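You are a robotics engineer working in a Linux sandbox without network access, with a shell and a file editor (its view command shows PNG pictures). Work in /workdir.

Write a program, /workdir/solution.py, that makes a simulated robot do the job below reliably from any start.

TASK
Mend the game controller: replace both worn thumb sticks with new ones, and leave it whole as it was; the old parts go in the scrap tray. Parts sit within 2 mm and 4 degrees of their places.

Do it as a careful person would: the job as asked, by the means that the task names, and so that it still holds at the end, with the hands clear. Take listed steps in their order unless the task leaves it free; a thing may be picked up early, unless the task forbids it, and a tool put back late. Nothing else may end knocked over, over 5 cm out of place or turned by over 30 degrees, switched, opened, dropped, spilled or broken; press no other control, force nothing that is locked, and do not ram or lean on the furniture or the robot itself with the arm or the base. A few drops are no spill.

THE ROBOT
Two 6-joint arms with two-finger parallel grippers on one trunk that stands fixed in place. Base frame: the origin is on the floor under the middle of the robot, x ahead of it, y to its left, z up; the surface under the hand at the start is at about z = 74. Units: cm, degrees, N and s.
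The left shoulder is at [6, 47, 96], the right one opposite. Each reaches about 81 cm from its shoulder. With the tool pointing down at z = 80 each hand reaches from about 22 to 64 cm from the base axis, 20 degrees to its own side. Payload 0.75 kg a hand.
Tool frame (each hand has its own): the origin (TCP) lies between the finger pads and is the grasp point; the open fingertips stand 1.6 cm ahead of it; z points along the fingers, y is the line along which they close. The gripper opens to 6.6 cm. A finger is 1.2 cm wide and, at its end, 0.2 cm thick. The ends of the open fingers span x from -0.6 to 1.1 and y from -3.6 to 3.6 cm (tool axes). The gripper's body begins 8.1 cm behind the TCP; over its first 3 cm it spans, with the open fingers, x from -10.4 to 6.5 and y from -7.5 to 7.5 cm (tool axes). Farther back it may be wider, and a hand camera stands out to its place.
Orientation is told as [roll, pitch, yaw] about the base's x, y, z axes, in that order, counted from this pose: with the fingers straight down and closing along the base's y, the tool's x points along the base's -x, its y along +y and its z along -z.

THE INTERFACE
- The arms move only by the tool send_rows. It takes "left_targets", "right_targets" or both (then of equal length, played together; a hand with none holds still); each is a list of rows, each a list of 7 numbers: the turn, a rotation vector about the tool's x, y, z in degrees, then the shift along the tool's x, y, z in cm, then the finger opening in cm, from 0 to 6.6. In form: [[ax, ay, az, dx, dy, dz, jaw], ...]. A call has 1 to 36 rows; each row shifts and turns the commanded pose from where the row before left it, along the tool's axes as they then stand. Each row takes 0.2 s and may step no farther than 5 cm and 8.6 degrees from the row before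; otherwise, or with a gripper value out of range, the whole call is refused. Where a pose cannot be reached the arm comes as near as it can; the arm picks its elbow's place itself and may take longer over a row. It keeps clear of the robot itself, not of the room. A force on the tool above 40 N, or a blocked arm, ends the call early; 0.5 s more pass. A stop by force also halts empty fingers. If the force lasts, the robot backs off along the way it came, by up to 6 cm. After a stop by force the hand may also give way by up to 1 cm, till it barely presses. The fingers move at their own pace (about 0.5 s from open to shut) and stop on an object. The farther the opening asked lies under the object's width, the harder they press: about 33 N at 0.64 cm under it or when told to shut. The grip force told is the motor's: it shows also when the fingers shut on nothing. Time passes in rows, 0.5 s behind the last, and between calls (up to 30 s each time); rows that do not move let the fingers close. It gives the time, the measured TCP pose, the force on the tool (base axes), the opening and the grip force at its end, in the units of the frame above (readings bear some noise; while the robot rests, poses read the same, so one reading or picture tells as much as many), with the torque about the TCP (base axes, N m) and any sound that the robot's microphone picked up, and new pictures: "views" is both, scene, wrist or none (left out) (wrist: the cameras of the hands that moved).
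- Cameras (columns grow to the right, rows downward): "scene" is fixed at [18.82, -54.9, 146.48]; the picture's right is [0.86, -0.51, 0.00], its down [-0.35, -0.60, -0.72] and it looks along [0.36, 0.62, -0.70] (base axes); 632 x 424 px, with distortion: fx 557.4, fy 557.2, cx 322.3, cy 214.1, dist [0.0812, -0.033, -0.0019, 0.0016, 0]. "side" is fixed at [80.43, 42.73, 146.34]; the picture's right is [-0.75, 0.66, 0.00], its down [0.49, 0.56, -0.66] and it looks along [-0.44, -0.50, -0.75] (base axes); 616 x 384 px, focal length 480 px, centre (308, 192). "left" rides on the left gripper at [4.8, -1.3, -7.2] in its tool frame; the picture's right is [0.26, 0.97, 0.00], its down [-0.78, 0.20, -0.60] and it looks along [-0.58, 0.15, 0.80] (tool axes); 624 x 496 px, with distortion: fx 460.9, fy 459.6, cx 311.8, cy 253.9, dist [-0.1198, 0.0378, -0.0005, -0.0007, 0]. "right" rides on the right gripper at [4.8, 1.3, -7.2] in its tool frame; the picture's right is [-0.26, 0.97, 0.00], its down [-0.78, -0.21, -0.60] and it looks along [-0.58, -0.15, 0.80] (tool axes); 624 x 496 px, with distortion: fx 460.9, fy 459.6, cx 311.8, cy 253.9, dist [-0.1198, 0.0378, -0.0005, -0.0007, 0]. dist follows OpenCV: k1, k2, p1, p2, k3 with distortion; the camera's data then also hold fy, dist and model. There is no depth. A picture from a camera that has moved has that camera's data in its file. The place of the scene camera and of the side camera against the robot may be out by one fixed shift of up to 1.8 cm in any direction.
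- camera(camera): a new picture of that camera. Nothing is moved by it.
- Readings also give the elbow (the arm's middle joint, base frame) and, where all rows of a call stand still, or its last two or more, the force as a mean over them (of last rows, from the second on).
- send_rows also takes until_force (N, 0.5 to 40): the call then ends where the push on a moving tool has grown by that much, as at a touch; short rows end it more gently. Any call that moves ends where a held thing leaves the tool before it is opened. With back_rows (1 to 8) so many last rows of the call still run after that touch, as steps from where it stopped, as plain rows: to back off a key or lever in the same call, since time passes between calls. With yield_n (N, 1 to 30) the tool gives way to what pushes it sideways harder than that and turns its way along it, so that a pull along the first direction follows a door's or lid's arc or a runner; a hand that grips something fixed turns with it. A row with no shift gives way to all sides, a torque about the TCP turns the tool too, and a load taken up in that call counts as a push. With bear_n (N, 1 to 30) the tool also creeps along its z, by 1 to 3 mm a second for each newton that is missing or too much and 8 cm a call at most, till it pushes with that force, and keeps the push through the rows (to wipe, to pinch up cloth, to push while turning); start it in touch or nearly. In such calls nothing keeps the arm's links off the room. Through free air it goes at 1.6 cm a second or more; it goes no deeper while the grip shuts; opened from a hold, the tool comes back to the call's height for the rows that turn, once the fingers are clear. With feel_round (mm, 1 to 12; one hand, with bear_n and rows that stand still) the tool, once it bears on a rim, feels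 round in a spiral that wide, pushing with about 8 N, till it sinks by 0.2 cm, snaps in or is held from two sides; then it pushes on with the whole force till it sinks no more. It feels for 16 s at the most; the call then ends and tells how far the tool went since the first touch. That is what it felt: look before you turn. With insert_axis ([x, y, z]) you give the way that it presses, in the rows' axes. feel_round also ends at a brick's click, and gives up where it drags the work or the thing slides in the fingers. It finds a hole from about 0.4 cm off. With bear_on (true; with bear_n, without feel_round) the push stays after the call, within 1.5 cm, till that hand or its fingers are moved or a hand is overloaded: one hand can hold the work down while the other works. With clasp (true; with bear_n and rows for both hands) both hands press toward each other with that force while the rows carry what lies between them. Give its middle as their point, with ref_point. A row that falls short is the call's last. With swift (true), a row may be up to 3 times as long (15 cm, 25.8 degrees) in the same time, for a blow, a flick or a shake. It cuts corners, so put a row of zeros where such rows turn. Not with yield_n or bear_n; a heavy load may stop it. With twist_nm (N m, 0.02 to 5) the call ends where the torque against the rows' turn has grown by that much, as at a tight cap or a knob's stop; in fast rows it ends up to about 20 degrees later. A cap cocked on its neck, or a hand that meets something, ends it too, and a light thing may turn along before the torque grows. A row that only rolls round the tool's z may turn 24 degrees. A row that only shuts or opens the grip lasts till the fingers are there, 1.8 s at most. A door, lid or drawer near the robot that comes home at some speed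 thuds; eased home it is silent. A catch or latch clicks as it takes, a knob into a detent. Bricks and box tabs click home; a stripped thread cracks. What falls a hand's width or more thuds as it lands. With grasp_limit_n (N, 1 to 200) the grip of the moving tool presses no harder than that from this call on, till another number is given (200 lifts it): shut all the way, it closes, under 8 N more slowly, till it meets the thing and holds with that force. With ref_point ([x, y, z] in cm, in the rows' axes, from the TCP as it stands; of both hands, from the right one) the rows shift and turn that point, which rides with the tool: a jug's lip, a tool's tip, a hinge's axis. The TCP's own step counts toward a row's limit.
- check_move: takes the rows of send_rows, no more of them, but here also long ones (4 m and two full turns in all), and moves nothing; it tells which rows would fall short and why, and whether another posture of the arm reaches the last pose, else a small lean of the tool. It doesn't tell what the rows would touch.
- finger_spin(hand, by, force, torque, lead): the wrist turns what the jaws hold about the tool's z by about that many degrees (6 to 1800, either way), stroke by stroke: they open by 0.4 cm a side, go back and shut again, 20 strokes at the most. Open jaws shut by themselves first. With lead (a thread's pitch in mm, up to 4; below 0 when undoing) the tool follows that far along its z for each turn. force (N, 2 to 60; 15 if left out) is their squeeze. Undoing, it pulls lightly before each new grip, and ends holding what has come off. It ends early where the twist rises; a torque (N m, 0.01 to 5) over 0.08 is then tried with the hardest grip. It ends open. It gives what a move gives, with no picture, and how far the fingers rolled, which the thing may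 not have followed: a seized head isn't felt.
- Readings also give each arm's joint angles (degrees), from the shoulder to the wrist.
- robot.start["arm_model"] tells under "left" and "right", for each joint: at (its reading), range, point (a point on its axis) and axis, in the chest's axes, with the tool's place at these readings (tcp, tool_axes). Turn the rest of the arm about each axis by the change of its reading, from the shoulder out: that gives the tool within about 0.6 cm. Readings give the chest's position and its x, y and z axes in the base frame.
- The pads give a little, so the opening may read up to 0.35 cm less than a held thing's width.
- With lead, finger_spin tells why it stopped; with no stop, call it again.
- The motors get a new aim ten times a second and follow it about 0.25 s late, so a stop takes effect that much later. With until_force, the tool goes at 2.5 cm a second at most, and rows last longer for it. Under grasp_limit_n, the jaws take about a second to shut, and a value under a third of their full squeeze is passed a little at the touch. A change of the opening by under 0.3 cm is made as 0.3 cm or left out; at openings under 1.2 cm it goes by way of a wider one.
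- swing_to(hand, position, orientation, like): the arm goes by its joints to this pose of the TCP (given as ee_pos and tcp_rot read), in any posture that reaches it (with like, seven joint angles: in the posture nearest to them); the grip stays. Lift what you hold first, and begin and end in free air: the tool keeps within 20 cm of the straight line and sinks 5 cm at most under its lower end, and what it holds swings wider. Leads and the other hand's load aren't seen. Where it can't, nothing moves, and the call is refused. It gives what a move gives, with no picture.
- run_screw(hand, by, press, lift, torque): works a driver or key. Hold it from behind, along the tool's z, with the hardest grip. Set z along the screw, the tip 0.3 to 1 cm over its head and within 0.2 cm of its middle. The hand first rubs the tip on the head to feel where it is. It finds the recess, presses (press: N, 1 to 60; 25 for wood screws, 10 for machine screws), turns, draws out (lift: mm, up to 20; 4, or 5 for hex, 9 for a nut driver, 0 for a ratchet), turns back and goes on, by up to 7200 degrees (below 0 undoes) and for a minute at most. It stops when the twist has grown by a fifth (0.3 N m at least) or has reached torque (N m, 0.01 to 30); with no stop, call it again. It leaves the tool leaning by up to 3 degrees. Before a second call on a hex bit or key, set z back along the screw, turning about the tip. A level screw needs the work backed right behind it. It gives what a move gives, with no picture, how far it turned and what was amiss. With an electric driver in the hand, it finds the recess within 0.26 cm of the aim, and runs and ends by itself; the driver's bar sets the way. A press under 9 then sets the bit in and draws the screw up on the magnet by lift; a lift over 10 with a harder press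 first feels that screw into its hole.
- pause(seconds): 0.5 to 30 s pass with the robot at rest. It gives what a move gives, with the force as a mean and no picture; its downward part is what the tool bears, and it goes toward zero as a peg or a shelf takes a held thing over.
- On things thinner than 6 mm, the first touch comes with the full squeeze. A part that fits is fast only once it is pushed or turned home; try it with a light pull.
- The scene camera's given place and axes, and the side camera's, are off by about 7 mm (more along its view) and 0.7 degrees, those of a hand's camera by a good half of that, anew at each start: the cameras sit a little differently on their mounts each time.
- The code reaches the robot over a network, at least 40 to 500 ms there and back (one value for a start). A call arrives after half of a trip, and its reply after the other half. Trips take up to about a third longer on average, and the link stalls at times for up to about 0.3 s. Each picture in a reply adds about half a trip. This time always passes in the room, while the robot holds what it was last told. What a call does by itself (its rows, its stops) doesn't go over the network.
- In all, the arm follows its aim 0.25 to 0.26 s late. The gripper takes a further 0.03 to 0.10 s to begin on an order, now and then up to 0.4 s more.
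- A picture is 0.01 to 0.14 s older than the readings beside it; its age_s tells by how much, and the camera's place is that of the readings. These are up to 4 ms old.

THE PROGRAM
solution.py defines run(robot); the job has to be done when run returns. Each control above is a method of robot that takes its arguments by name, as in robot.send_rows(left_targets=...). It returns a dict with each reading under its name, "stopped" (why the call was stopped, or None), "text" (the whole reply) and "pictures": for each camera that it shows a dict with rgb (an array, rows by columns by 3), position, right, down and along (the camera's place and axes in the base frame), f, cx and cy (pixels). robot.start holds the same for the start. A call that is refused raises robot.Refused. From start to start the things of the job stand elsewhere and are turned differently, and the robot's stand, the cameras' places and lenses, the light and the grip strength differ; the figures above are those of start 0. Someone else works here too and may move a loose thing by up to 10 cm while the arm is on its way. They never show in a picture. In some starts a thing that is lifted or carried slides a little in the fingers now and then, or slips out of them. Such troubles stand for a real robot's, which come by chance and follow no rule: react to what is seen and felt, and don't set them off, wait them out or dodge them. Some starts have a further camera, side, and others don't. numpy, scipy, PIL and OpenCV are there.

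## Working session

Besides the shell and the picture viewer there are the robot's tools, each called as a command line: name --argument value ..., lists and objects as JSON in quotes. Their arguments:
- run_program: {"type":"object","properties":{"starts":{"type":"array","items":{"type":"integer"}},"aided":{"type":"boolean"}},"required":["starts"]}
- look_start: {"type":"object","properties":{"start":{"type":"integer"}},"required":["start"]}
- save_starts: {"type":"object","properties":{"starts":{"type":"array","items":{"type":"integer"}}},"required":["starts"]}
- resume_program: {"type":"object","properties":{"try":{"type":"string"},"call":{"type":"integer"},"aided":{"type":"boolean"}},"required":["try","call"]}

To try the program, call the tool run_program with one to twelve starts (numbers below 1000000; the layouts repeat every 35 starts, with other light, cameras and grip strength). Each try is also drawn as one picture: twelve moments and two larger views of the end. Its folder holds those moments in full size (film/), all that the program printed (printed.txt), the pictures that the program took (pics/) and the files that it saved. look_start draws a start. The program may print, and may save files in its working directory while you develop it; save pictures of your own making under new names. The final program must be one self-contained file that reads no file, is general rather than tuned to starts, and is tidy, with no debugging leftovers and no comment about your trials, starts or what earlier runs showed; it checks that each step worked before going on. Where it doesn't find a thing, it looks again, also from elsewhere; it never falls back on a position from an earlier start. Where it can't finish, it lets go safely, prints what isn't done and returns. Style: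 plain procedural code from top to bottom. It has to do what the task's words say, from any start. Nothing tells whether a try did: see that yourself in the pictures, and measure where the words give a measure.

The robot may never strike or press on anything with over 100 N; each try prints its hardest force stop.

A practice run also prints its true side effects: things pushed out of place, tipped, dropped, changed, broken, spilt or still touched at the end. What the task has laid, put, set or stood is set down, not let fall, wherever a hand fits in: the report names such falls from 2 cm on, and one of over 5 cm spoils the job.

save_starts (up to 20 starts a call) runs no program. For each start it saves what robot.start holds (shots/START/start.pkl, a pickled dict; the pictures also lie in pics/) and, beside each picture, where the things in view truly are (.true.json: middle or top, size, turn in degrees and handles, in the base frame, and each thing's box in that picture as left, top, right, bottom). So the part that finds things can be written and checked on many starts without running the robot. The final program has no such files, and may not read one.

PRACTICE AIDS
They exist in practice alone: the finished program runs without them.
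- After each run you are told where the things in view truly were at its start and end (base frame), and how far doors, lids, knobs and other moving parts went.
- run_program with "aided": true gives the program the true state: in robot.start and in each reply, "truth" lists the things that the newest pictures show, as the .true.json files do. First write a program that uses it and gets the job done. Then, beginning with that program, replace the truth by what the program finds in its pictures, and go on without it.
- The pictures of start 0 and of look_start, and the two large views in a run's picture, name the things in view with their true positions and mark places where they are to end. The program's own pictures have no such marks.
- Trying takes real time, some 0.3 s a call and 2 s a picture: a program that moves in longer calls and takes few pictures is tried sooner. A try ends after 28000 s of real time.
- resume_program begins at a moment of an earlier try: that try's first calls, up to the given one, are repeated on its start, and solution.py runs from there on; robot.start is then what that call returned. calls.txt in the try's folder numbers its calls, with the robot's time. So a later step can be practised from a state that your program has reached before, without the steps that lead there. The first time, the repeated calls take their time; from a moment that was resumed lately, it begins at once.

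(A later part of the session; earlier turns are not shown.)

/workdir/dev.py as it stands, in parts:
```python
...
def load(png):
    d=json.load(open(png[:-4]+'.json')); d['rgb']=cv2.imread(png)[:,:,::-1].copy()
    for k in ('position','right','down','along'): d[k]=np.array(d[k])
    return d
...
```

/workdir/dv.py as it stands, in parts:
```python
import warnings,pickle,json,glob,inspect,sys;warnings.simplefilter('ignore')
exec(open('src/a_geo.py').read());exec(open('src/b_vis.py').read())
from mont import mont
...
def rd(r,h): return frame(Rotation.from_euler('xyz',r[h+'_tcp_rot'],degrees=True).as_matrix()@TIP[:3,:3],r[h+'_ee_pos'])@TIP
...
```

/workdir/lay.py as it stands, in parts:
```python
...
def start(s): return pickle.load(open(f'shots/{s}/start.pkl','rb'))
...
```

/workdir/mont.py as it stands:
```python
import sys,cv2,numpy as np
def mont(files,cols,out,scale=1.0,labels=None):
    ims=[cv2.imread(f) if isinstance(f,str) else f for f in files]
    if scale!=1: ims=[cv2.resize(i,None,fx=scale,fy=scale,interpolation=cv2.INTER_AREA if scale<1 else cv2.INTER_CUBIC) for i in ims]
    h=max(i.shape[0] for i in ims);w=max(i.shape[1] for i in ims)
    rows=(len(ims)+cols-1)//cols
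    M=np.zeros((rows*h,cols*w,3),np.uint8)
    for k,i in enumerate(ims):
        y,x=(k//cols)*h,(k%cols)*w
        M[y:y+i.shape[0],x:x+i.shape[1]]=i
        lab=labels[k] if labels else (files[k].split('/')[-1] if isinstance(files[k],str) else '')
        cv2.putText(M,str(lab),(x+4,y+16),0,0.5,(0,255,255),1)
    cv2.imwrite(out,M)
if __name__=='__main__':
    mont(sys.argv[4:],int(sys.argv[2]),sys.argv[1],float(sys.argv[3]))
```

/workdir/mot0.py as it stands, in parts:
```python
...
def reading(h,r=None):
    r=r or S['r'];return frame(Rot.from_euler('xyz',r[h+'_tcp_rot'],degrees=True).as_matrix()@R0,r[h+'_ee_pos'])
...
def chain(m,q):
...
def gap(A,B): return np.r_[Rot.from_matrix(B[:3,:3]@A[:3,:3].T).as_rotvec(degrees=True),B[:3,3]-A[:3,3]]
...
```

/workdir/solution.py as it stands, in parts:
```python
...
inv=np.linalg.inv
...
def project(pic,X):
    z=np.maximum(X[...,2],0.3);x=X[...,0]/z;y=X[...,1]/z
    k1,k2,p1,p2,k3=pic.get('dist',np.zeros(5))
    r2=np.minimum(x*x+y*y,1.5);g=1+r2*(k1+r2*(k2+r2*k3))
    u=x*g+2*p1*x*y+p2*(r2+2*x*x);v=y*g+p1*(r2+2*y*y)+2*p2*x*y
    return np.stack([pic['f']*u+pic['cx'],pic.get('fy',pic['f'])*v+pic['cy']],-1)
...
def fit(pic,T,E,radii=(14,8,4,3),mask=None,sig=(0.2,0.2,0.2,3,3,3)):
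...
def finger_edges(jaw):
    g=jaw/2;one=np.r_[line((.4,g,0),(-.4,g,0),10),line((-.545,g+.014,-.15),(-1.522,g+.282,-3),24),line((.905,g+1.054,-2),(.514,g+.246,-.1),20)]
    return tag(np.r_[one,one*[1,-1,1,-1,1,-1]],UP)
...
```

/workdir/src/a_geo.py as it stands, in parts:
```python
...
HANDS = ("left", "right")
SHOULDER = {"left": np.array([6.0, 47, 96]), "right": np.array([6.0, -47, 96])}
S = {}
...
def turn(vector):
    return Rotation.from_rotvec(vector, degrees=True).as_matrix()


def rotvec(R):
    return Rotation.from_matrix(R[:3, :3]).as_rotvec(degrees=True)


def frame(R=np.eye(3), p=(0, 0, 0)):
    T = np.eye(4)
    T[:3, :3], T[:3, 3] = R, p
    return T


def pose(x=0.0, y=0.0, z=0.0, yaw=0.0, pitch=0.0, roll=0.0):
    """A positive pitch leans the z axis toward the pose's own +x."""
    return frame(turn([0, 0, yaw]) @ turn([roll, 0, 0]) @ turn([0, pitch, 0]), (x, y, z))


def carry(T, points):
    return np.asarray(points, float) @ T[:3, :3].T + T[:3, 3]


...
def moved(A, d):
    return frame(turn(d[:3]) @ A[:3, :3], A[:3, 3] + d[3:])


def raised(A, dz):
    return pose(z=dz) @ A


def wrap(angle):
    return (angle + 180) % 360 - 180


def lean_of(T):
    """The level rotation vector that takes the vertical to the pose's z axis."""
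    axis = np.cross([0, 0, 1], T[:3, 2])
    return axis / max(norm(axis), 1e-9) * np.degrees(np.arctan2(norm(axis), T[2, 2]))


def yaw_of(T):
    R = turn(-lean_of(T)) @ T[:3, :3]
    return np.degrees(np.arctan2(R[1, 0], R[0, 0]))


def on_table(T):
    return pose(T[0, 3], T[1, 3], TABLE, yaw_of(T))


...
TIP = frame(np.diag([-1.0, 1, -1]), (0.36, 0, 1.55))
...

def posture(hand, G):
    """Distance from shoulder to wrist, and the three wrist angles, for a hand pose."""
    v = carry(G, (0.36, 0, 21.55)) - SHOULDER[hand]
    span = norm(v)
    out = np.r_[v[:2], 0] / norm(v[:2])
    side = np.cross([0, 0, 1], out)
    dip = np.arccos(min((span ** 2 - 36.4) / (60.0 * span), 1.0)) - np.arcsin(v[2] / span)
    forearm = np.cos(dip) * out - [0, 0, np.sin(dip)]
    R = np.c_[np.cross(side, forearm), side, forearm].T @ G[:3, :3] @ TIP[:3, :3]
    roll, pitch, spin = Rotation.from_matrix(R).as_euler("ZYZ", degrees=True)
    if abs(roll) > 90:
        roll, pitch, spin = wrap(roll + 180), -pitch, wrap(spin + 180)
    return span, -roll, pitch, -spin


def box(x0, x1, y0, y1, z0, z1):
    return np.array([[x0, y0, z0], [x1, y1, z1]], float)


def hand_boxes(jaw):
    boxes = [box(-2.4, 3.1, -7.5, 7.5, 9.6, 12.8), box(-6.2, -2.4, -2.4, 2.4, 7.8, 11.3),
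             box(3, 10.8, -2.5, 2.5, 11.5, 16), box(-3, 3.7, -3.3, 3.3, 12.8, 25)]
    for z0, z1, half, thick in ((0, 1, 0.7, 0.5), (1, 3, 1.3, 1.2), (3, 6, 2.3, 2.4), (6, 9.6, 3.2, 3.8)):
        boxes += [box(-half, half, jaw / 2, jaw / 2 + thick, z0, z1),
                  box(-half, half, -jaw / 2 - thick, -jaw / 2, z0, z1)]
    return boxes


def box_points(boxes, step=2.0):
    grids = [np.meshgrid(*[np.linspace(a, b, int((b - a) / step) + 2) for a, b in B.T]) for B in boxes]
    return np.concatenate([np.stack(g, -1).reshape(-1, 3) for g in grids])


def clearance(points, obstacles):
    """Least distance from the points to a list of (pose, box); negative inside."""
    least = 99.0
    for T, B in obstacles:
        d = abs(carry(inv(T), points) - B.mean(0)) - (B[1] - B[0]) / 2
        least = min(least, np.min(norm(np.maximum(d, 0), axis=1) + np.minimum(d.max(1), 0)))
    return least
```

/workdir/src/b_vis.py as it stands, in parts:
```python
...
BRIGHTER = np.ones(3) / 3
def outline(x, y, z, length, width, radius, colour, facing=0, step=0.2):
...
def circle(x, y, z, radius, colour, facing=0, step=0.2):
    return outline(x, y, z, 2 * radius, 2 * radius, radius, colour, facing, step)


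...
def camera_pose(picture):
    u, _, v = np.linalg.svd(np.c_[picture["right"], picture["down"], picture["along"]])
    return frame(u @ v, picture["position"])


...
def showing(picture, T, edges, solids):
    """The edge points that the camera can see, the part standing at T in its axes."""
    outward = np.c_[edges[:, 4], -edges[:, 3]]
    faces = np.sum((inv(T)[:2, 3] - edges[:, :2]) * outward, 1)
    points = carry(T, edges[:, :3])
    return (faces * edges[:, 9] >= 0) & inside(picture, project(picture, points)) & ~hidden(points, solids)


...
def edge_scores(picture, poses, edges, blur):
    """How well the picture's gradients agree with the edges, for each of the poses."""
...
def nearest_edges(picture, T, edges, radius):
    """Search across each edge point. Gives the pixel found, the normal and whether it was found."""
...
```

View /workdir/v/c.png

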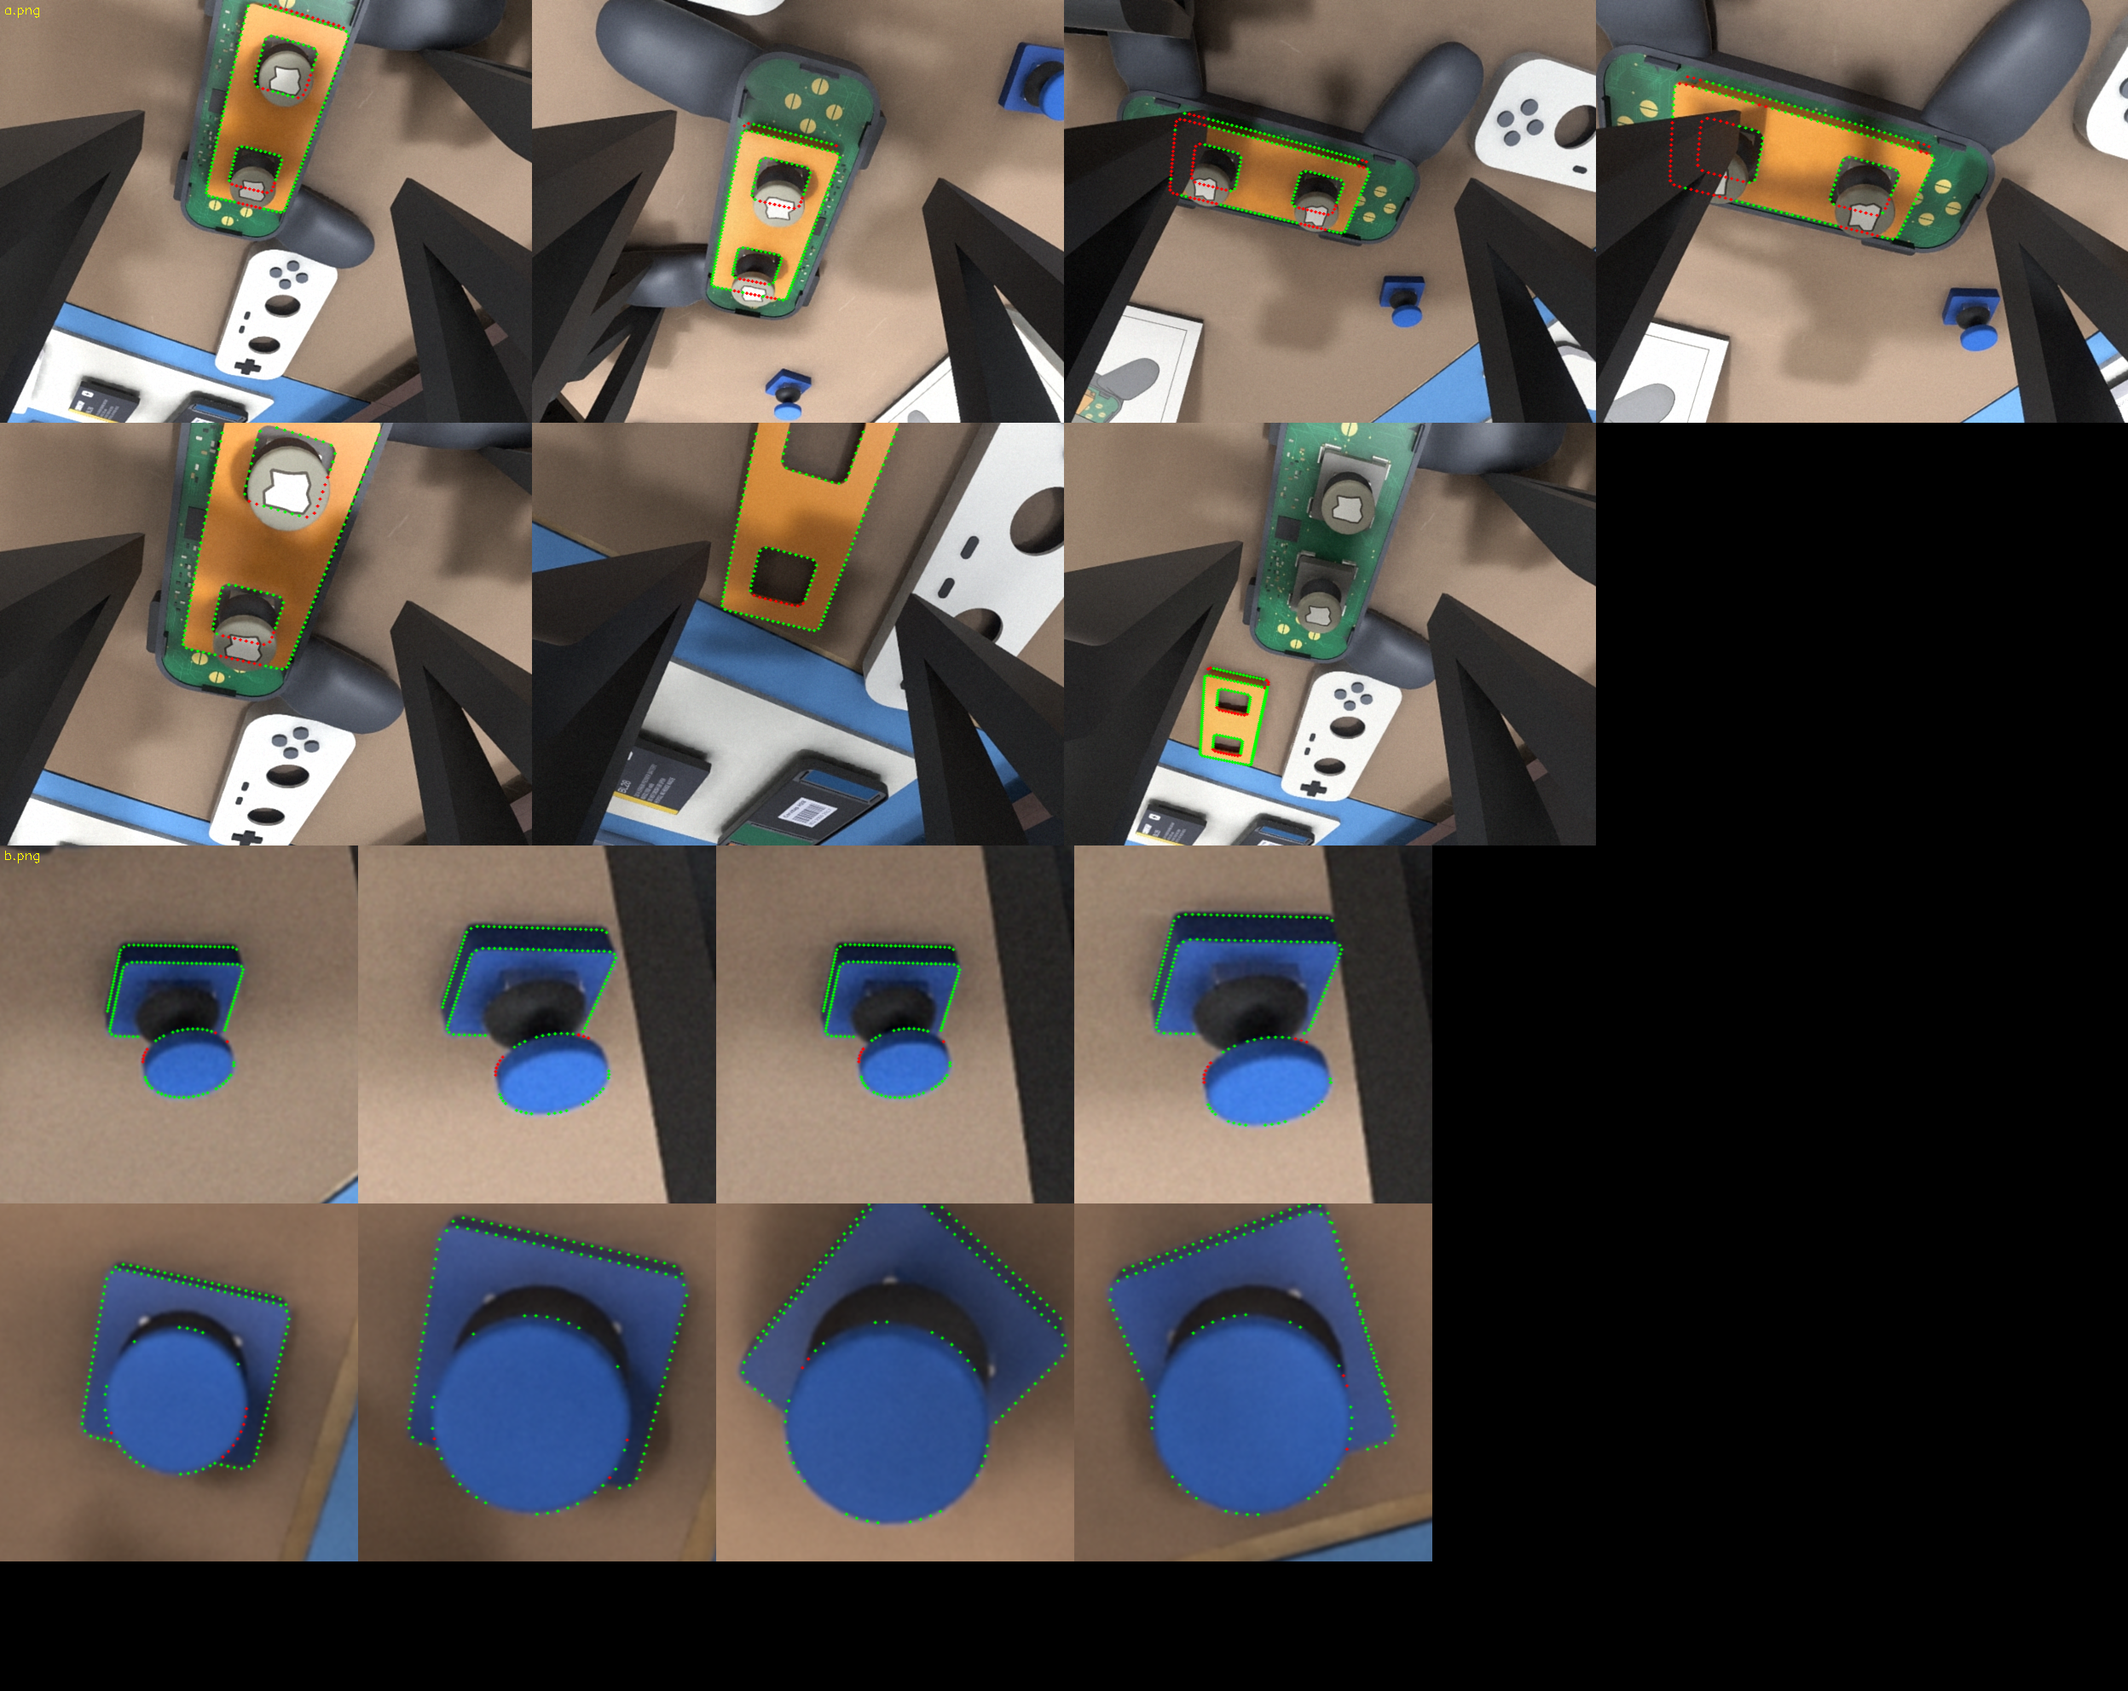

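```bash
cd /workdir && cat > t7.py <<'E'
exec(open('vis0.py').read());exec(open('mot0.py').read())
st=pickle.load(open('runs/009_start32/state.pkl','rb'))
A=[];B=[]
for k,l in enumerate(st['log'][:23]):
    h=l['h'];r=l['r'];q=np.array(r[h+'_joint angles'])
    F,J=chain(st['model'][h],q);lag=np.linalg.solve(J,gap(reading(h,r),l['aim']))
    tau=J[:3].T@np.array(r[h+'_ft_torque'])*100+J[3:].T@np.array(r[h+'_contact_force'])*180/np.pi
    A.append(lag);B.append(-tau);print(k+1,h[0],lag.round(2),(-tau).round(0))
A=np.array(A);B=np.array(B)
for j in range(6):print(j,np.polyfit(A[8:,j],B[8:,j],1))
E
python3 t7.py
```

```text
1 l [-0.32 -0.78  0.41 -0.14 -0.02  0.63] [ -9.   9. 197.   0. 124.  10.]
2 r [ 0.23  0.32  0.65  0.2  -0.5  -0.64] [ 33. 148. 129.   1.  31. -11.]
3 r [ 0.33  0.14  0.41  0.88 -0.17 -0.65] [-29. 109. 161.  17.  37.   6.]
4 r [-0.14  0.66 -0.42 -1.2   0.1   1.53] [ 14. 149. -34.  -4. -28.  -2.]
5 r [-0.04  0.63 -0.4  -1.1   0.32  1.81] [  4. 152. -33.  -0. -31.   3.]
6 r [ 0.02  0.66 -0.47  0.7   0.33 -0.23] [-32. 112. -37.  -3.   6.   1.]
7 r [-0.01  0.49 -0.22  0.09 -0.15  0.06] [  9.  85. -64.   0. -41.   5.]
8 r [ 0.    1.5   0.29 -0.44 -0.21  1.1 ] [ 32. 591.  56.  19. -84.  17.]
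9 l [ 0.06 -0.05 -0.08  0.48  0.1   0.09] [ -35.  -70. -269.  -15. -192.    7.]
10 l [ 0.18  0.37  0.3   0.4  -0.11 -0.04] [ 38. 135.  85.  17.  10.   7.]
11 l [ 0.31  0.25  0.44  0.42 -0.27 -0.07] [ 19. 106.  43.  13. -13.   1.]
12 l [ 0.3   0.43  0.36  0.38 -0.27  0.03] [ 38. 127.  69.  20.   0.   3.]
13 l [ 0.42  0.22  0.53  0.25 -0.47 -0.01] [ -7.  63.  -7.   7. -35.  11.]
14 l [ 0.32  0.08  0.64  0.35 -0.77 -0.15] [ 15.   4. -95.  -2. -82.  -2.]
15 l [ 0.27 -0.09  0.68  0.29 -0.41 -0.27] [-17.  51.  62.   1.  26.  -3.]
16 l [ 0.2  -0.25  0.57  0.24 -0.29 -0.3 ] [  5.  80. 137.   3.  79.  -6.]
17 l [ 0.24 -0.24  0.52  0.39 -0.3  -0.22] [ 26. -33. -79.  14. -38. -14.]
18 l [ 0.27 -0.74  0.47  0.3   0.21 -0.18] [  38. -102.   73.   23.  119.  -18.]
19 l [ 0.24 -1.25  0.54  0.38  0.24 -0.25] [   0. -123.  150.   16.  198.  -23.]
20 l [ 0.27 -1.49  0.49  0.29 -0.04 -0.15] [  7. -36. 168.   1. 156.  -6.]
21 l [ 0.01 -1.29 -0.34  0.34 -0.1  -0.23] [  28. -185.  -71.   12.   26.   -3.]
22 l [ 0.06 -0.59  0.27  0.12 -0.3   0.12] [-21. -76. 142.  -7. 104.  -4.]
23 l [ 0.04  0.58  0.27 -0.02 -0.37  0.51] [ 13.  88.  38.   8. -10.   3.]
0 [34.31798698  2.40872167]
1 [123.07696647  35.24420881]
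2 [197.90082769 -44.82720386]
3 [11.53659456  3.7277355 ]
4 [149.48066932  54.84926813]
5 [24.17023249 -1.26517603]
```

```bash
cd /workdir && python3 - <<'E'
s=open('src/a_geo.py').read()
a=s.index('def posture');b=s.index('def box(')
s=s[:a]+'''def posture(hand, G):
    """The arm at a hand pose: shoulder-to-wrist span, the three wrist angles, the three big
    joints' angles, and how the hand moves for one degree of each of those."""
    v = carry(G, (0.36, 0, 21.55)) - SHOULDER[hand]
    span = norm(v)
    up, out = np.array([0, 0, 1.0]), np.r_[v[:2], 0] / norm(v[:2])
    side = np.cross(up, out)
    upper, fore = 30.6, 30.0
    rise = np.arccos(min((span ** 2 + upper ** 2 - fore ** 2) / (2 * span * upper), 1)) + np.arcsin(v[2] / span)
    elbow = upper * (np.cos(rise) * out + np.sin(rise) * up)
    forearm = (v - elbow) / norm(v - elbow)
    R = np.c_[np.cross(side, forearm), side, forearm].T @ G[:3, :3] @ TIP[:3, :3]
    roll = np.degrees(np.arctan(R[1, 2] / (R[0, 2] + 1e-9)))
    R = turn([0, 0, -roll]) @ R
    wrist = np.array([roll, *np.degrees(np.arctan2((R[0, 2], R[1, 0]), (R[2, 2], R[1, 1])))])
    angles = np.degrees([np.arctan2(v[1], v[0]), -rise, rise - np.arcsin(forearm[2])])
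    tip = G[:3, 3] - SHOULDER[hand]
    twists = np.array([[*a, *np.radians(np.cross(a, r))] for a, r in ((up, tip), (side, tip), (side, tip - elbow))]).T
    return span, wrist, angles, twists


'''+s[b:]
a=s.index('def hand_boxes');b=s.index('def box_points')
s=s[:a]+'''def finger_boxes(jaw):
    boxes = []
    cuts = (-0.05, 0.4, 0.9, 1.5, 2.2, 3.2, 4.5, 6.5, 9.6)
    for z0, z1 in zip(cuts, cuts[1:]):
        half, inner, outer = min(0.5 + 0.34 * z1, 3), jaw / 2 + 0.09 * min(z0, 5), jaw / 2 + 0.22 + 0.4 * z1
        boxes += [box(-half, half, inner, outer, z0, z1), box(-half, half, -outer, -inner, z0, z1)]
    return boxes


def hand_boxes(jaw):
    return [box(-2.4, 3.1, -7.5, 7.5, 9.6, 12.8), box(-6.2, -2.4, -2.4, 2.4, 7.8, 11.3),
            box(3, 10.8, -2.5, 2.5, 11.5, 16), box(-3, 3.7, -3.3, 3.3, 12.8, 25), *finger_boxes(jaw)]


'''+s[b:]
open('src/a_geo.py','w').write(s)
E
cat > src/c_parts.py <<'E'


# ---------------------------------------------------------------- the parts
# Each part's origin is the middle of its underside. The controller's is under the middle of
# its faceplate, with x toward the four buttons and y away from the handles.

SEAT = {"plate": pose(z=1.4), "retainer": pose(0, -0.3, 1.3), "stick 1": pose(2.3, -0.3, 1.3), "stick 2": pose(-2.3, -0.3, 1.3)}
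DIAMOND = ((0.8, 0), (-0.8, 0), (0, 0.8), (0, -0.8))


def plate_edges(z):
    cross = np.r_[outline(-5.295, 0.2, z + 0.1, 2, 0.69, 0.1, BRIGHTER), outline(-5.295, 0.2, z + 0.1, 0.69, 2, 0.1, BRIGHTER)]
    return np.concatenate([
        outline(0, 0, z, 14, 5.42, 1.625, (0, 0, -1)),
        cross[abs(cross[:, :2] - (-5.295, 0.2)).max(1) > 0.45],
        *(circle(x, -0.295, z, 1.135, BRIGHTER) for x in (-2.3, 2.3)),
        *(circle(5.28 + x, 0.19 + y, z + 0.12, 0.39, BRIGHTER) for x, y in DIAMOND),
        *(outline(x, 1.673, z + 0.05, 0.78, 0.327, 0.16, BRIGHTER) for x in (-0.8, 0.8))])


def board_edges():
    return np.concatenate([
        outline(0, 0, 1.373, 13.46, 4.89, 1.35, (0.6, -1, 0.4)),
        outline(0, 1.688, 1.374, 0.99, 0.99, 0.02, (-0.6, 1, -0.4)),
        *(circle(end + x, 0.197 + y, 1.3, 0.315, (-1, 0, 0), step=0.15) for end in (-5.29, 5.29) for x, y in DIAMOND)])


def retainer_edges():
    return np.concatenate([
        outline(0, 0, 0.8, 8.37, 3.735, 0.245, (-1, 0, 0.4)),
        *(outline(x, 0, 0.8, 1.99, 1.99, 0.3, (1, 0, -0.3)) for x in (-2.3, 2.3))])


def stick_edges(against_mat, side_wall):
    return np.concatenate([
        outline(0, 0, 0.5, 2.61, 2.41, 0.22, against_mat, -1, 0.1), outline(0, 0, 0.5, 2.61, 2.41, 0.22, side_wall, 1, 0.1),
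        outline(0, 0, 0, 2.61, 2.41, 0.22, against_mat, 1, 0.1),
        circle(0, 0, 2.39, 0.92, against_mat, -1, 0.1), circle(0, 0, 2.07, 0.92, side_wall, 1, 0.1)])


KNOB = [box(-0.9, 0.9, -0.6, 0.6, 2.1, 2.39), box(-0.6, 0.6, -0.9, 0.9, 2.1, 2.39), box(-0.7, 0.7, -0.7, 0.7, 0.55, 1.3)]
EDGES = {"controller": plate_edges(2.5), "board": board_edges(), "plate": plate_edges(1.1), "retainer": retainer_edges(),
         "new": stick_edges((0.5, 0.5, -1), (0, 0, -1)), "worn": stick_edges((1, 0, -1), (0, 0, -1))}
OWN = {"new": KNOB, "worn": KNOB}
SOLID = {"plate": [box(-7, 7, -2.7, 2.7, 0, 1.1)], "retainer": [box(-4.2, 4.2, -1.9, 1.9, 0, 0.8)],
         "new": [box(-1.3, 1.3, -1.2, 1.2, 0, 0.5), *KNOB], "worn": [box(-1.3, 1.3, -1.2, 1.2, 0, 0.5), *KNOB]}
E
cat > src/d_mot.py <<'E'


# ---------------------------------------------------------------- moving
# The three big joints stick until their aim is PLAY degrees ahead of them. Each row's aim is
# led by that much in the direction in which the joint is to go, so that the hand moves straight.

PLAY = np.array([0.22, 0.8, 0.42])
STIFFNESS = np.array([430.0, 430, 430])


def read(hand):
    reply = S["reply"]
    R = Rotation.from_euler("xyz", reply[hand + "_tcp_rot"], degrees=True).as_matrix()
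    return frame(R @ TIP[:3, :3], reply[hand + "_ee_pos"]) @ TIP


def where(hand):
    """The hand's pose, corrected by the tilt that its camera has shown."""
    G = read(hand)
    return frame(S[hand]["tilt"] @ G[:3, :3], G[:3, 3])


def opening(hand):
    return S["reply"][hand + "_gripper_width"]


def between(hand, A, B, step):
    """Poses from A to B, turning the way round that keeps the wrist off its stop."""
    paths = []
    for extra in (0, -360, 360):
        yaw, lean = wrap(yaw_of(B) - yaw_of(A)) + extra, lean_of(B) - lean_of(A)
        n = int(max(norm(B[:3, 3] - A[:3, 3]) / step, (abs(yaw) + norm(lean)) / 6)) + 1
        paths.append([frame(turn(lean_of(A) + t * lean) @ turn([0, 0, yaw_of(A) + t * yaw]),
                            A[:3, 3] + t * (B[:3, 3] - A[:3, 3])) for t in np.arange(1, n + 1) / n])
        spins = [posture(hand, G)[1][2] for G in [A, *paths[-1]]]
        if abs(np.diff(spins)).max() < 270:
            return paths[-1]
    return paths[0]


def send(hand, aims, **options):
    """Play rows through the aims. Gives what was heard."""
    arm, rows, heard = S[hand], [], ""
    for aim in aims:
        d = gap(arm["aim"], aim)
        n = int(max(norm(d[:3]) / 8, norm(d[3:]) / 4)) + 1
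        for k in range(n):
            after = moved(arm["aim"], d / n)
            row = TIP @ inv(arm["aim"]) @ after @ inv(TIP)
            rows.append([*map(float, rotvec(row)), *map(float, row[:3, 3]), arm["jaw"]])
            arm["aim"] = after
    for k in range(0, len(rows), 36):
        S["reply"] = reply = S["robot"].send_rows(**{hand + "_targets": rows[k:k + 36]}, **options)
        heard += "".join(line for line in reply["text"].splitlines() if "heard" in line)
        trace(hand, reply)  #DEV
        if reply["stopped"] or "out of reach" in reply["text"]:
            for h in HANDS if reply["stopped"] else [hand]:
                S[h]["aim"] = read(h)
            return heard + " stopped"
    return heard


def move(hand, *path, step=2.5, push=0.0, touching=False, **options):
    """Take the hand along a path of poses. push is a force downward to build up at its end."""
    arm = S[hand]
    G = start = read(hand)
    angles = first = posture(hand, G)[2]
    side, aims = arm["side"], []
    for target in path:
        for G in between(hand, G, frame(arm["tilt"].T @ target[:3, :3], target[:3, 3]), step):
            before = angles
            _, _, angles, twists = posture(hand, G)
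            side = np.clip(side + (angles - before) / 0.04, -1, 1)
            aims.append(moved(G, arm["sag"] + twists @ (PLAY * side)))
    if push:
        bend = twists @ (np.degrees(twists[5]) * -push / STIFFNESS)
        aims += [moved(aims[-1], bend * k / 5) for k in range(1, 6)]
    heard = send(hand, aims + aims[-1:], **options)
    arm["side"] = side
    if not (touching or push or "stopped" in heard):
        _, _, angles, twists = posture(hand, read(hand))
        arm["sag"] = gap(read(hand), arm["aim"]) - twists @ (PLAY * side)
    report(hand, path[-1], heard)  #DEV
    return heard


def settle(hand, G, within=0.08, tries=4):
    for _ in range(tries):
        d = gap(where(hand), G)
        if norm(d[3:5]) < within and abs(d[5]) < 1.5 * within and norm(d[:3]) < 1.2:
            return
        move(hand, G, step=0.6)


def set_jaw(hand, jaw, **options):
    S[hand]["jaw"] = jaw
    return send(hand, [S[hand]["aim"]] * 3, **options)


# ---------------------------------------------------------------- looking

def take_picture(hand):
    S["reply"] = S["robot"].camera(camera=hand)
    return S["reply"]["pictures"][hand]


def find_fingers(hand, picture):
    """Measure where the hand's camera truly sits, from the fingers in its picture."""
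    T, edges = inv(camera_pose(picture)) @ read(hand), finger_edges(opening(hand))
    grid = np.arange(-1.2, 1.21, 0.15)
    poses = [T @ frame(p=(x, y, z)) for x in grid for y in grid for z in grid]
    T = poses[edge_scores(picture, poses, edges[::3], 3.5).argmax()]
    T, good, count = fit(picture, T, edges, radii=(10, 6, 3, 3), spread=(0.17, 0.17, 0.17, 1, 1, 1))
    return inv(T) if good > 0.7 * count else None


def locate(hand, picture, kind, guess, reach=0.0, others=(), level=True, twist=0):
    """Find a part near the guess in a hand's picture. others are the (kind, pose) that may hide it.
    A large part that lies level also shows the hand's true tilt."""
    eye = where(hand) @ S[hand]["eye"]
    edges, own = EDGES[kind], OWN.get(kind, ())
    solids = [(inv(S[hand]["eye"]), B) for B in finger_boxes(opening(hand))]
    solids += [(inv(eye) @ T, B) for other, T in others for B in SOLID[other]]
    T = inv(eye) @ guess
    if reach:
        seen = edges[showing(picture, T, edges, [*solids, *((T, B) for B in own)])]
        if len(seen) < 30:
            return None
        grid = np.linspace(-reach, reach, 2 * int(reach / 0.2) + 1)
        shifts = np.array([frame(p=(x, y, 0)) for x in grid for y in grid])
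        poses = np.concatenate([T @ shifts @ pose(yaw=a) for a in np.arange(-twist, twist + 1, 4)])
        T = poses[edge_scores(picture, poses, seen[::len(seen) // 80 + 1], 3).argmax()]
    T, good, count = fit(picture, T, edges, solids, own, spread=(0.5, 0.5, 8, 3, 3, 1) if own and level else (4, 4, 8, 3, 3, 1))
    shown(hand, picture, kind, T, solids, own, good, count, guess)  #DEV
    if good < max(30, 0.55 * count):
        return None
    if level and not own:
        S[hand]["tilt"] = turn(-lean_of(eye @ T)) @ S[hand]["tilt"]
    return where(hand) @ S[hand]["eye"] @ T


def begin(robot):
    S.clear()
    S.update(robot=robot, reply=robot.start)
    for hand in HANDS:
        S[hand] = {"aim": read(hand), "jaw": 6.6, "tilt": np.eye(3), "side": np.zeros(3), "sag": np.zeros(6)}
        S[hand]["eye"] = find_fingers(hand, robot.start["pictures"][hand])
E
cat > src/z_dev.py <<'E'


import pickle
np.set_printoptions(suppress=True, precision=2, linewidth=200)
LOG = open("log.txt", "a")
N = [0, 0]
def say(*a):
    print(*a, file=LOG, flush=True)
def show(T):
    return 'None' if T is None else '(%.2f %.2f %.2f | %.1f %.1f yaw %.1f)' % (*T[:3, 3], *lean_of(T)[:2], yaw_of(T))
def trace(hand, r):
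    extra = [l[:110] for l in r['text'].split('\n') if not l.startswith(('left_', 'right_', 'chest', 'time_s', 'left joints', 'right joints'))]
    _, w, q, tw = posture(hand, read(hand)); g = gap(read(hand), S[hand]['aim'])
    say('  t=%.1f' % r['time_s'], hand[0], show(where(hand)), 'F', r[hand + '_contact_force'], 'jaw', r[hand + '_gripper_width'], 'lag', g[3:], *extra)
    S.setdefault('log', []).append(dict(h=hand, aim=S[hand]['aim'], r={k: v for k, v in r.items() if k != 'pictures'}))
def report(hand, G, heard):
    say('      miss', gap(G, where(hand)))
def shown(hand, pic, kind, T, solids, own, good, count, guess):
    N[0] += 1; W = where(hand) @ S[hand]['eye'] @ T
    say('  see#%d' % N[0], hand[0], kind, '%d/%d' % (good, count), show(W), 'hand in it', show(inv(W) @ where(hand)))
    im = pic['rgb'][:, :, ::-1].copy(); E = EDGES[kind]; E = E[showing(pic, T, E, [*solids, *((T, B) for B in own)])]
    if len(E):
        q, n, ok = nearest_edges(pic, T, E, 3); uv = project(pic, carry(T, E[:, :3])); ok &= norm(q - uv, axis=1) < 1.2
        for (u, v), g in zip(uv, ok): cv2.circle(im, (int(u * 8), int(v * 8)), 8, (0, 255, 0) if g else (0, 0, 255), -1, cv2.LINE_AA, 3)
    cv2.imwrite('see%03d_%s.jpg' % (N[0], kind), im)
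def truth(*names, r=None):
    for t in (r or S['reply']).get('truth', []):
        if any(n in t['name'] for n in names): say('   TRUTH', t['name'], t.get('centre'), t['yaw'], t.get('tilt'), t.get('foot_top_z'))
def true_poses(name, r=None):
    return [pose(*t['centre'][:2], t['foot_top_z'][0], t['yaw']) for t in (r or S['robot'].start)['truth'] if name in t['name'] and 'centre' in t]
def save(name, **k):
    say('SAVED', name, 't', S['reply']['time_s'])
    pickle.dump(({a: b for a, b in S.items() if a not in ('robot', 'reply')}, k), open(name + '.pkl', 'wb'))
def restore(robot, blob):
    import base64
    s, k = pickle.loads(base64.b64decode(blob)); S.update(s); S.update(robot=robot, reply=robot.start); return k
E
cat > mk.sh <<'E'
#!/bin/bash
# mk.sh main.py [state.pkl] : dev build
cd /workdir
cat src/[a-y]_*.py src/z_dev.py $1 > solution.py
if [ -n "$2" ]; then python3 - "$2" >> solution.py <<'P'
import sys,pickle,base64
s,k=pickle.load(open(sys.argv[1],'rb'));s.pop('log',None)
print('BLOB=%r'%base64.b64encode(pickle.dumps((s,k))))
P
fi
python3 -c "import solution"
E
chmod +x mk.sh
cat > t10.py <<'E'
from dv import *
np.set_printoptions(precision=0)
for wp in (0,15,25):
  for pitch,roll in ((35,10),(40,5),(40,10),(45,5)):
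        H=pose(5.7,-5,1.0,105,-pitch,roll)
        obs=[(H,b) for b in hand_boxes(3.1)]
        c=[min(clearance(carry(pose(x,y,z+dz,180,wp),box_points(hand_boxes(j))),obs) for dz in(0,3,6)) for x,y,z,j in((0,0,1.9,6.6),(2.3,-.3,1.9,3.5),(2.3,-.3,3.3,3))]
        low=carry(H,box_points(hand_boxes(3.1)[:4]))[:,2].min()
        print(wp,pitch,roll,'clear %.1f %.1f %.1f low %.1f'%(*c,low),*[np.r_[posture('right',pose(*W)@H)[0],posture('right',pose(*W)@H)[1]] for W in((37,4,74,-78),(36,10,74,-90),(36,6,74,-100),(36,10,74,-110))])
st=pickle.load(open('runs/009_start32/state.pkl','rb'))
for k in (0,1,2,7,8,21,27,28):
    l=st['log'][k];h=l['h'];print(h,posture(h,rd(l['r'],h))[:3],l['r'][h+'_joint angles'])
E
python3 t10.py
```

```text
0 35 10 clear 0.1 -0.4 -0.2 low 3.4 [ 41. -80.  13. 115.] [ 47. -54.  30. 104.] [ 46. -56.  36. 117.] [ 53. -45.  51. 114.]
0 40 5 clear 0.4 -0.5 -0.5 low 2.8 [ 40.  90. -21. -55.] [ 48. -60.  37. 109.] [ 47. -59.  44. 118.] [ 54. -47.  60. 112.]
0 40 10 clear 0.3 0.6 0.6 low 2.5 [ 40.  76. -18. -39.] [ 47. -66.  32. 117.] [ 46. -65.  39. 126.] [ 53. -51.  54. 119.]
0 45 5 clear 1.0 0.1 0.2 low 1.9 [ 40.  75. -26. -39.] [ 48. -70.  39. 119.] [ 47. -66.  46. 125.] [ 54. -53.  62. 116.]
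15 35 10 clear 0.7 0.1 0.2 low 3.4 [ 41. -80.  13. 115.] [ 47. -54.  30. 104.] [ 46. -56.  36. 117.] [ 53. -45.  51. 114.]
15 40 5 clear 1.0 1.2 1.1 low 2.8 [ 40.  90. -21. -55.] [ 48. -60.  37. 109.] [ 47. -59.  44. 118.] [ 54. -47.  60. 112.]
15 40 10 clear 1.0 1.2 1.3 low 2.5 [ 40.  76. -18. -39.] [ 47. -66.  32. 117.] [ 46. -65.  39. 126.] [ 53. -51.  54. 119.]
15 45 5 clear 1.5 1.7 1.3 low 1.9 [ 40.  75. -26. -39.] [ 48. -70.  39. 119.] [ 47. -66.  46. 125.] [ 54. -53.  62. 116.]
25 35 10 clear 1.9 1.0 1.1 low 3.4 [ 41. -80.  13. 115.] [ 47. -54.  30. 104.] [ 46. -56.  36. 117.] [ 53. -45.  51. 114.]
25 40 5 clear 1.7 1.8 1.8 low 2.8 [ 40.  90. -21. -55.] [ 48. -60.  37. 109.] [ 47. -59.  44. 118.] [ 54. -47.  60. 112.]
25 40 10 clear 2.1 1.7 2.0 low 2.5 [ 40.  76. -18. -39.] [ 47. -66.  32. 117.] [ 46. -65.  39. 126.] [ 53. -51.  54. 119.]
25 45 5 clear 2.1 2.3 2.5 low 1.9 [ 40.  75. -26. -39.] [ 48. -70.  39. 119.] [ 47. -66.  46. 125.] [ 54. -53.  62. 116.]
left (np.float64(42.515964329515974), array([ -0.,  71., -95.]), array([-33., -72.,  91.])) [33.4, 7.0, 0.0, 102.2, 0.2, 71.2, 95.4]
right (np.float64(48.32744839340188), array([-2., 53., 34.]), array([ 60., -48.,  74.])) [59.8, 30.5, 0.0, 85.3, -1.5, 52.6, 33.8]
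right (np.float64(39.554447506032766), array([-56.,  13.,  91.]), array([ 62., -50.,  99.])) [61.5, 29.1, 0.0, 109.7, -55.9, 13.3, 90.1]
right (np.float64(40.3258089537472), array([-89.,  12., 123.]), array([ 61., -42.,  97.])) [60.9, 36.3, 0.0, 107.7, -88.3, 11.8, 122.6]
left (np.float64(53.619347014230826), array([   0.,   69., -157.]), array([-54., -34.,  56.])) [53.9, 44.4, 0.0, 66.8, -0.4, 68.8, 156.8]
left (np.float64(37.48212621962883), array([   5.,   42., -158.]), array([-53., -56., 104.])) [53.3, 22.4, 0.0, 114.9, -4.6, 41.7, 157.9]
left (np.float64(48.72551174782983), array([ 4., 61., 23.]), array([-53., -44.,  73.])) [53.2, 34.9, 0.0, 84.1, -3.6, 60.6, -23.3]
left (np.float64(52.442821234029395), array([  4.,  69., -71.]), array([-59., -39.,  60.])) [59.2, 40.0, 0.0, 71.2, -3.5, 68.9, 71.2]
```

```bash
cd /workdir && cat > e2.py <<'E'
def see(hand, kind, guess, **k):
    T = locate(hand, take_picture(hand), kind, guess, **k)
    return guess if T is None else T
def lift_off(h, dz, name):
    G = where(h); heard = move(h, raised(G, 0.05), raised(G, dz), step=0.25, touching=True)
    say('   holder', show(where('right')), S['reply']['right_contact_force']); take_picture(h); truth(name, 'game', 'retain', 'worn')
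def park(h, G, jaw, name):
    A = where(h); move(h, raised(A, max(0, 79 - A[2, 3])), raised(G, 79 - G[2, 3]))
    move(h, raised(G, 0.8)); move(h, raised(G, -0.3), step=0.3, touching=True); take_picture(h); truth(name)
    set_jaw(h, jaw); move(h, raised(where(h), 4), step=1); take_picture(h); truth(name)
def run(robot):
    begin(robot); h, g = HANDS
    W = on_table(true_poses('face')[0])
    move(h, W @ pose(-20, 0, 18, 180))
    hold = pose(5.7, -5, 1.0, 105, -40, 10)
    move(g, W @ pose(5, -7, 10, 105, -15, 5)); V = see(g, 'controller', W, reach=2.5)
    set_jaw(g, 5.5)
    move(g, V @ hold @ pose(z=4)); V = see(g, 'controller', V, reach=1)
    move(g, V @ hold @ pose(z=1.5), step=1); V = see(g, 'controller', V, reach=0.6)
    move(g, V @ hold, step=0.5); settle(g, V @ hold, 0.15, 2); V = see(g, 'controller', V); truth('game')
    set_jaw(g, 0); move(g, where(g), push=8); V = see(g, 'controller', V); truth('game')
    grip = pose(0, 0, 1.9, 180, 20)
    move(h, raised(W @ grip, 6)); W = see(h, 'controller', W, reach=2.5)
    move(h, raised(W @ grip, 2)); W = see(h, 'controller', W, reach=0.6)
    move(h, W @ grip, step=0.5); settle(h, W @ grip); W = see(h, 'controller', W)
    set_jaw(h, 0); W = see(h, 'controller', W); held = inv(where(h)) @ W @ SEAT['plate']
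    lift_off(h, 3.3, 'face'); see(h, 'plate', where(h) @ held, level=False)
    PP = pose(31, 27, W[2, 3], yaw_of(W)); park(h, PP @ inv(held), 6.6, 'face'); PP = see(h, 'plate', PP, reach=1)
    grip = pose(0, 0, 0.3, 180, 20); set_jaw(h, 4.7); knobs = lambda: [('worn', W @ SEAT[s]) for s in ('stick 1', 'stick 2')]
    R = W @ SEAT['retainer']
    move(h, raised(R @ grip, 5)); R = see(h, 'retainer', R, reach=1.5, others=knobs()); W = see(h, 'board', R @ inv(SEAT['retainer']), others=knobs() + [('retainer', R)])
    move(h, raised(R @ grip, 1.5)); R = see(h, 'retainer', R, reach=0.4, others=knobs())
    move(h, R @ grip, step=0.5); settle(h, R @ grip); R = see(h, 'retainer', R, others=knobs())
    set_jaw(h, 0); R = see(h, 'retainer', R, others=knobs()); held = inv(where(h)) @ R
    lift_off(h, 3.3, 'retain'); see(h, 'retainer', where(h) @ held, level=False)
    PR = pose(39, 27, W[2, 3], yaw_of(W)); park(h, PR @ inv(held), 4.7, 'retain'); PR = see(h, 'retainer', PR, reach=1)
    spots = [pose(45, 30, W[2, 3], yaw_of(W)), pose(45, 24, W[2, 3], yaw_of(W))]
    for s, z, spot in zip(('stick 2', 'stick 1'), (1.75, 0.25), spots):
        grip = SEAT[s] @ pose(0, 0, z, 180, 20); set_jaw(h, 3.4)
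        move(h, raised(W @ grip, 5)); W = see(h, 'board', W, reach=1.2, others=knobs())
        move(h, raised(W @ grip, 1.5)); W = see(h, 'board', W, reach=0.4, others=knobs())
        move(h, W @ grip, step=0.5); settle(h, W @ grip); W = see(h, 'board', W, others=knobs())
        set_jaw(h, 0); held = inv(where(h)) @ W @ SEAT[s]
        lift_off(h, 3.3, 'worn')
        park(h, spot @ inv(held), 3.4, 'worn'); see(h, 'worn', spot, reach=1)
    move(g, where(g), touching=True); set_jaw(g, 5.5); move(g, where(g) @ pose(z=5), pose(30, -25, 92, 30))
    move(h, W @ pose(2, 0, 7, 180)); W = see(h, 'board', W, reach=1.2); truth('game')
    save('state', W=W, PP=PP, PR=PR, news=true_poses('new'))
E
./mk.sh e2.py
```

```text
(no output)
```

run_program --starts '[1]' --aided true

```text
start 1: the program crashed; ended at 7 s after 3 calls; force stops 0; side effects: none; picture: runs/010_start1/film.png
truly, at the start (base frame, cm): game controller middle [37.7, 6.8, 75.1], turned -104.0 degrees; new thumb stick middle [48.6, 10.4, 75.3], turned 78.0 degrees; new thumb stick middle [51.2, 18.1, 75.3], turned -68.0 degrees; stick retainer middle [39.8, 6.3, 75.7], turned -104.0 degrees; controller faceplate middle [40.1, 6.2, 76.1], turned -104.0 degrees; worn thumb stick middle [40.3, 8.5, 76.6], turned -104.0 degrees; worn thumb stick middle [39.2, 4.1, 76.6], turned -104.0 degrees; scrap top [48.8, -12.0, 74.4], turned -90.0 degrees; scrap tray middle [48.8, -12.0, 75.4], turned -90.0 degrees; cloth tray middle [41.8, -35.0, 75.1], turned -90.0 degrees; flat battery middle [41.8, 51.0, 75.4], turned -90.0 degrees; phone frame middle [32.6, 51.0, 75.4], turned -90.0 degrees; large parts rest middle [41.8, 51.0, 74.9], turned -90.0 degrees; phone back shell middle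 [51.0, 51.0, 75.5], turned -90.0 degrees; controller leaflet middle [70.4, 8.6, 87.3], turned -87.0 degrees
truly, at the end (base frame, cm): game controller middle [37.7, 6.8, 75.1], turned -104.0 degrees; new thumb stick middle [48.6, 10.4, 75.3], turned 78.0 degrees; new thumb stick middle [51.2, 18.1, 75.3], turned -68.0 degrees; stick retainer middle [39.8, 6.3, 75.7], turned -104.0 degrees; controller faceplate middle [40.1, 6.2, 76.1], turned -104.0 degrees; worn thumb stick middle [40.3, 8.5, 76.6], turned -104.0 degrees; worn thumb stick middle [39.2, 4.1, 76.6], turned -104.0 degrees; scrap top [48.8, -12.0, 74.4], turned -90.0 degrees; scrap tray middle [48.8, -12.0, 75.4], turned -90.0 degrees; flat battery middle [41.8, 51.0, 75.4], turned -90.0 degrees; phone back shell middle [51.0, 51.0, 75.5], turned -90.0 degrees; large parts rest middle [41.8, 51.0, 74.9], turned -90.0 degrees; controller leaflet middle [70.4, 8.6, 87.3], turned -87.0 degrees; phone frame middle [32.6, 51.0, 75.4], turned -90.0 degrees; cloth tray middle [41.8, -35.0, 75.1], turned -90.0 degrees
Traceback (most recent call last):
  File "solution.py", line 536, in run
    move(g, W @ pose(5, -7, 10, 105, -15, 5)); V = see(g, 'controller', W, reach=2.5)
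                                                   ~~~^^^^^^^^^^^^^^^^^^^^^^^^^^^^^^^
  File "solution.py", line 522, in see
    T = locate(hand, take_picture(hand), kind, guess, **k)
  File "solution.py", line 457, in locate
    eye = where(hand) @ S[hand]["eye"]
          ~~~~~^^^^^^
  File "solution.py", line 356, in where
    G = read(hand)
  File "solution.py", line 350, in read
    R = Rotation.from_euler("xyz", reply[hand + "_tcp_rot"], degrees=True).as_matrix()
                                   ~~~~~^^^^^^^^^^^^^^^^^^^
KeyError: 'right_tcp_rot'
```

```bash
cd /workdir && python3 - <<'E'
s=open('src/d_mot.py').read()
s=s.replace('''def read(hand):
    reply = S["reply"]
    R = Rotation.from_euler("xyz", reply[hand + "_tcp_rot"], degrees=True).as_matrix()
    return frame(R @ TIP[:3, :3], reply[hand + "_ee_pos"]) @ TIP
''','''def note(reply):
    S["reply"] = reply
    for hand in HANDS:
        R = Rotation.from_euler("xyz", reply[hand + "_tcp_rot"], degrees=True).as_matrix()
        S[hand]["read"] = frame(R @ TIP[:3, :3], reply[hand + "_ee_pos"]) @ TIP


def read(hand):
    return S[hand]["read"]
''')
s=s.replace('''        S["reply"] = reply = S["robot"].send_rows(**{hand + "_targets": rows[k:k + 36]}, **options)
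''','''        reply = S["robot"].send_rows(**{hand + "_targets": rows[k:k + 36]}, **options)
        note(reply)
''')
s=s.replace('''    S["reply"] = S["robot"].camera(camera=hand)
    return S["reply"]["pictures"][hand]
''','''    reply = S["robot"].camera(camera=hand)
    S["truth"] = reply  #DEV
    picture = reply["pictures"][hand]
    S[hand]["read"] = camera_pose(picture) @ inv(S[hand]["mount"])
    return picture
''')
a=s.index('def begin')
s=s[:a]+'''def begin(robot):
    S.update(robot=robot, left={}, right={})
    note(robot.start)
    for hand in HANDS:
        picture = robot.start["pictures"][hand]
        S[hand].update(aim=read(hand), jaw=6.6, tilt=np.eye(3), side=np.zeros(3), sag=np.zeros(6),
                       mount=inv(read(hand)) @ camera_pose(picture), eye=find_fingers(hand, picture))
'''
open('src/d_mot.py','w').write(s)
s=open('src/z_dev.py').read()
s=s.replace("(r or S['reply']).get('truth', [])","(r or S['truth']).get('truth', [])").replace("('robot', 'reply')","('robot', 'truth')").replace("S.update(robot=robot, reply=robot.start)","S.update(robot=robot)")
s=s.replace("    pickle.dump((","    S['reply'] = {a: b for a, b in S['reply'].items() if a != 'pictures'}\n    pickle.dump((")
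open('src/z_dev.py','w').write(s)
E
./mk.sh e2.py
```

```text
(no output)
```

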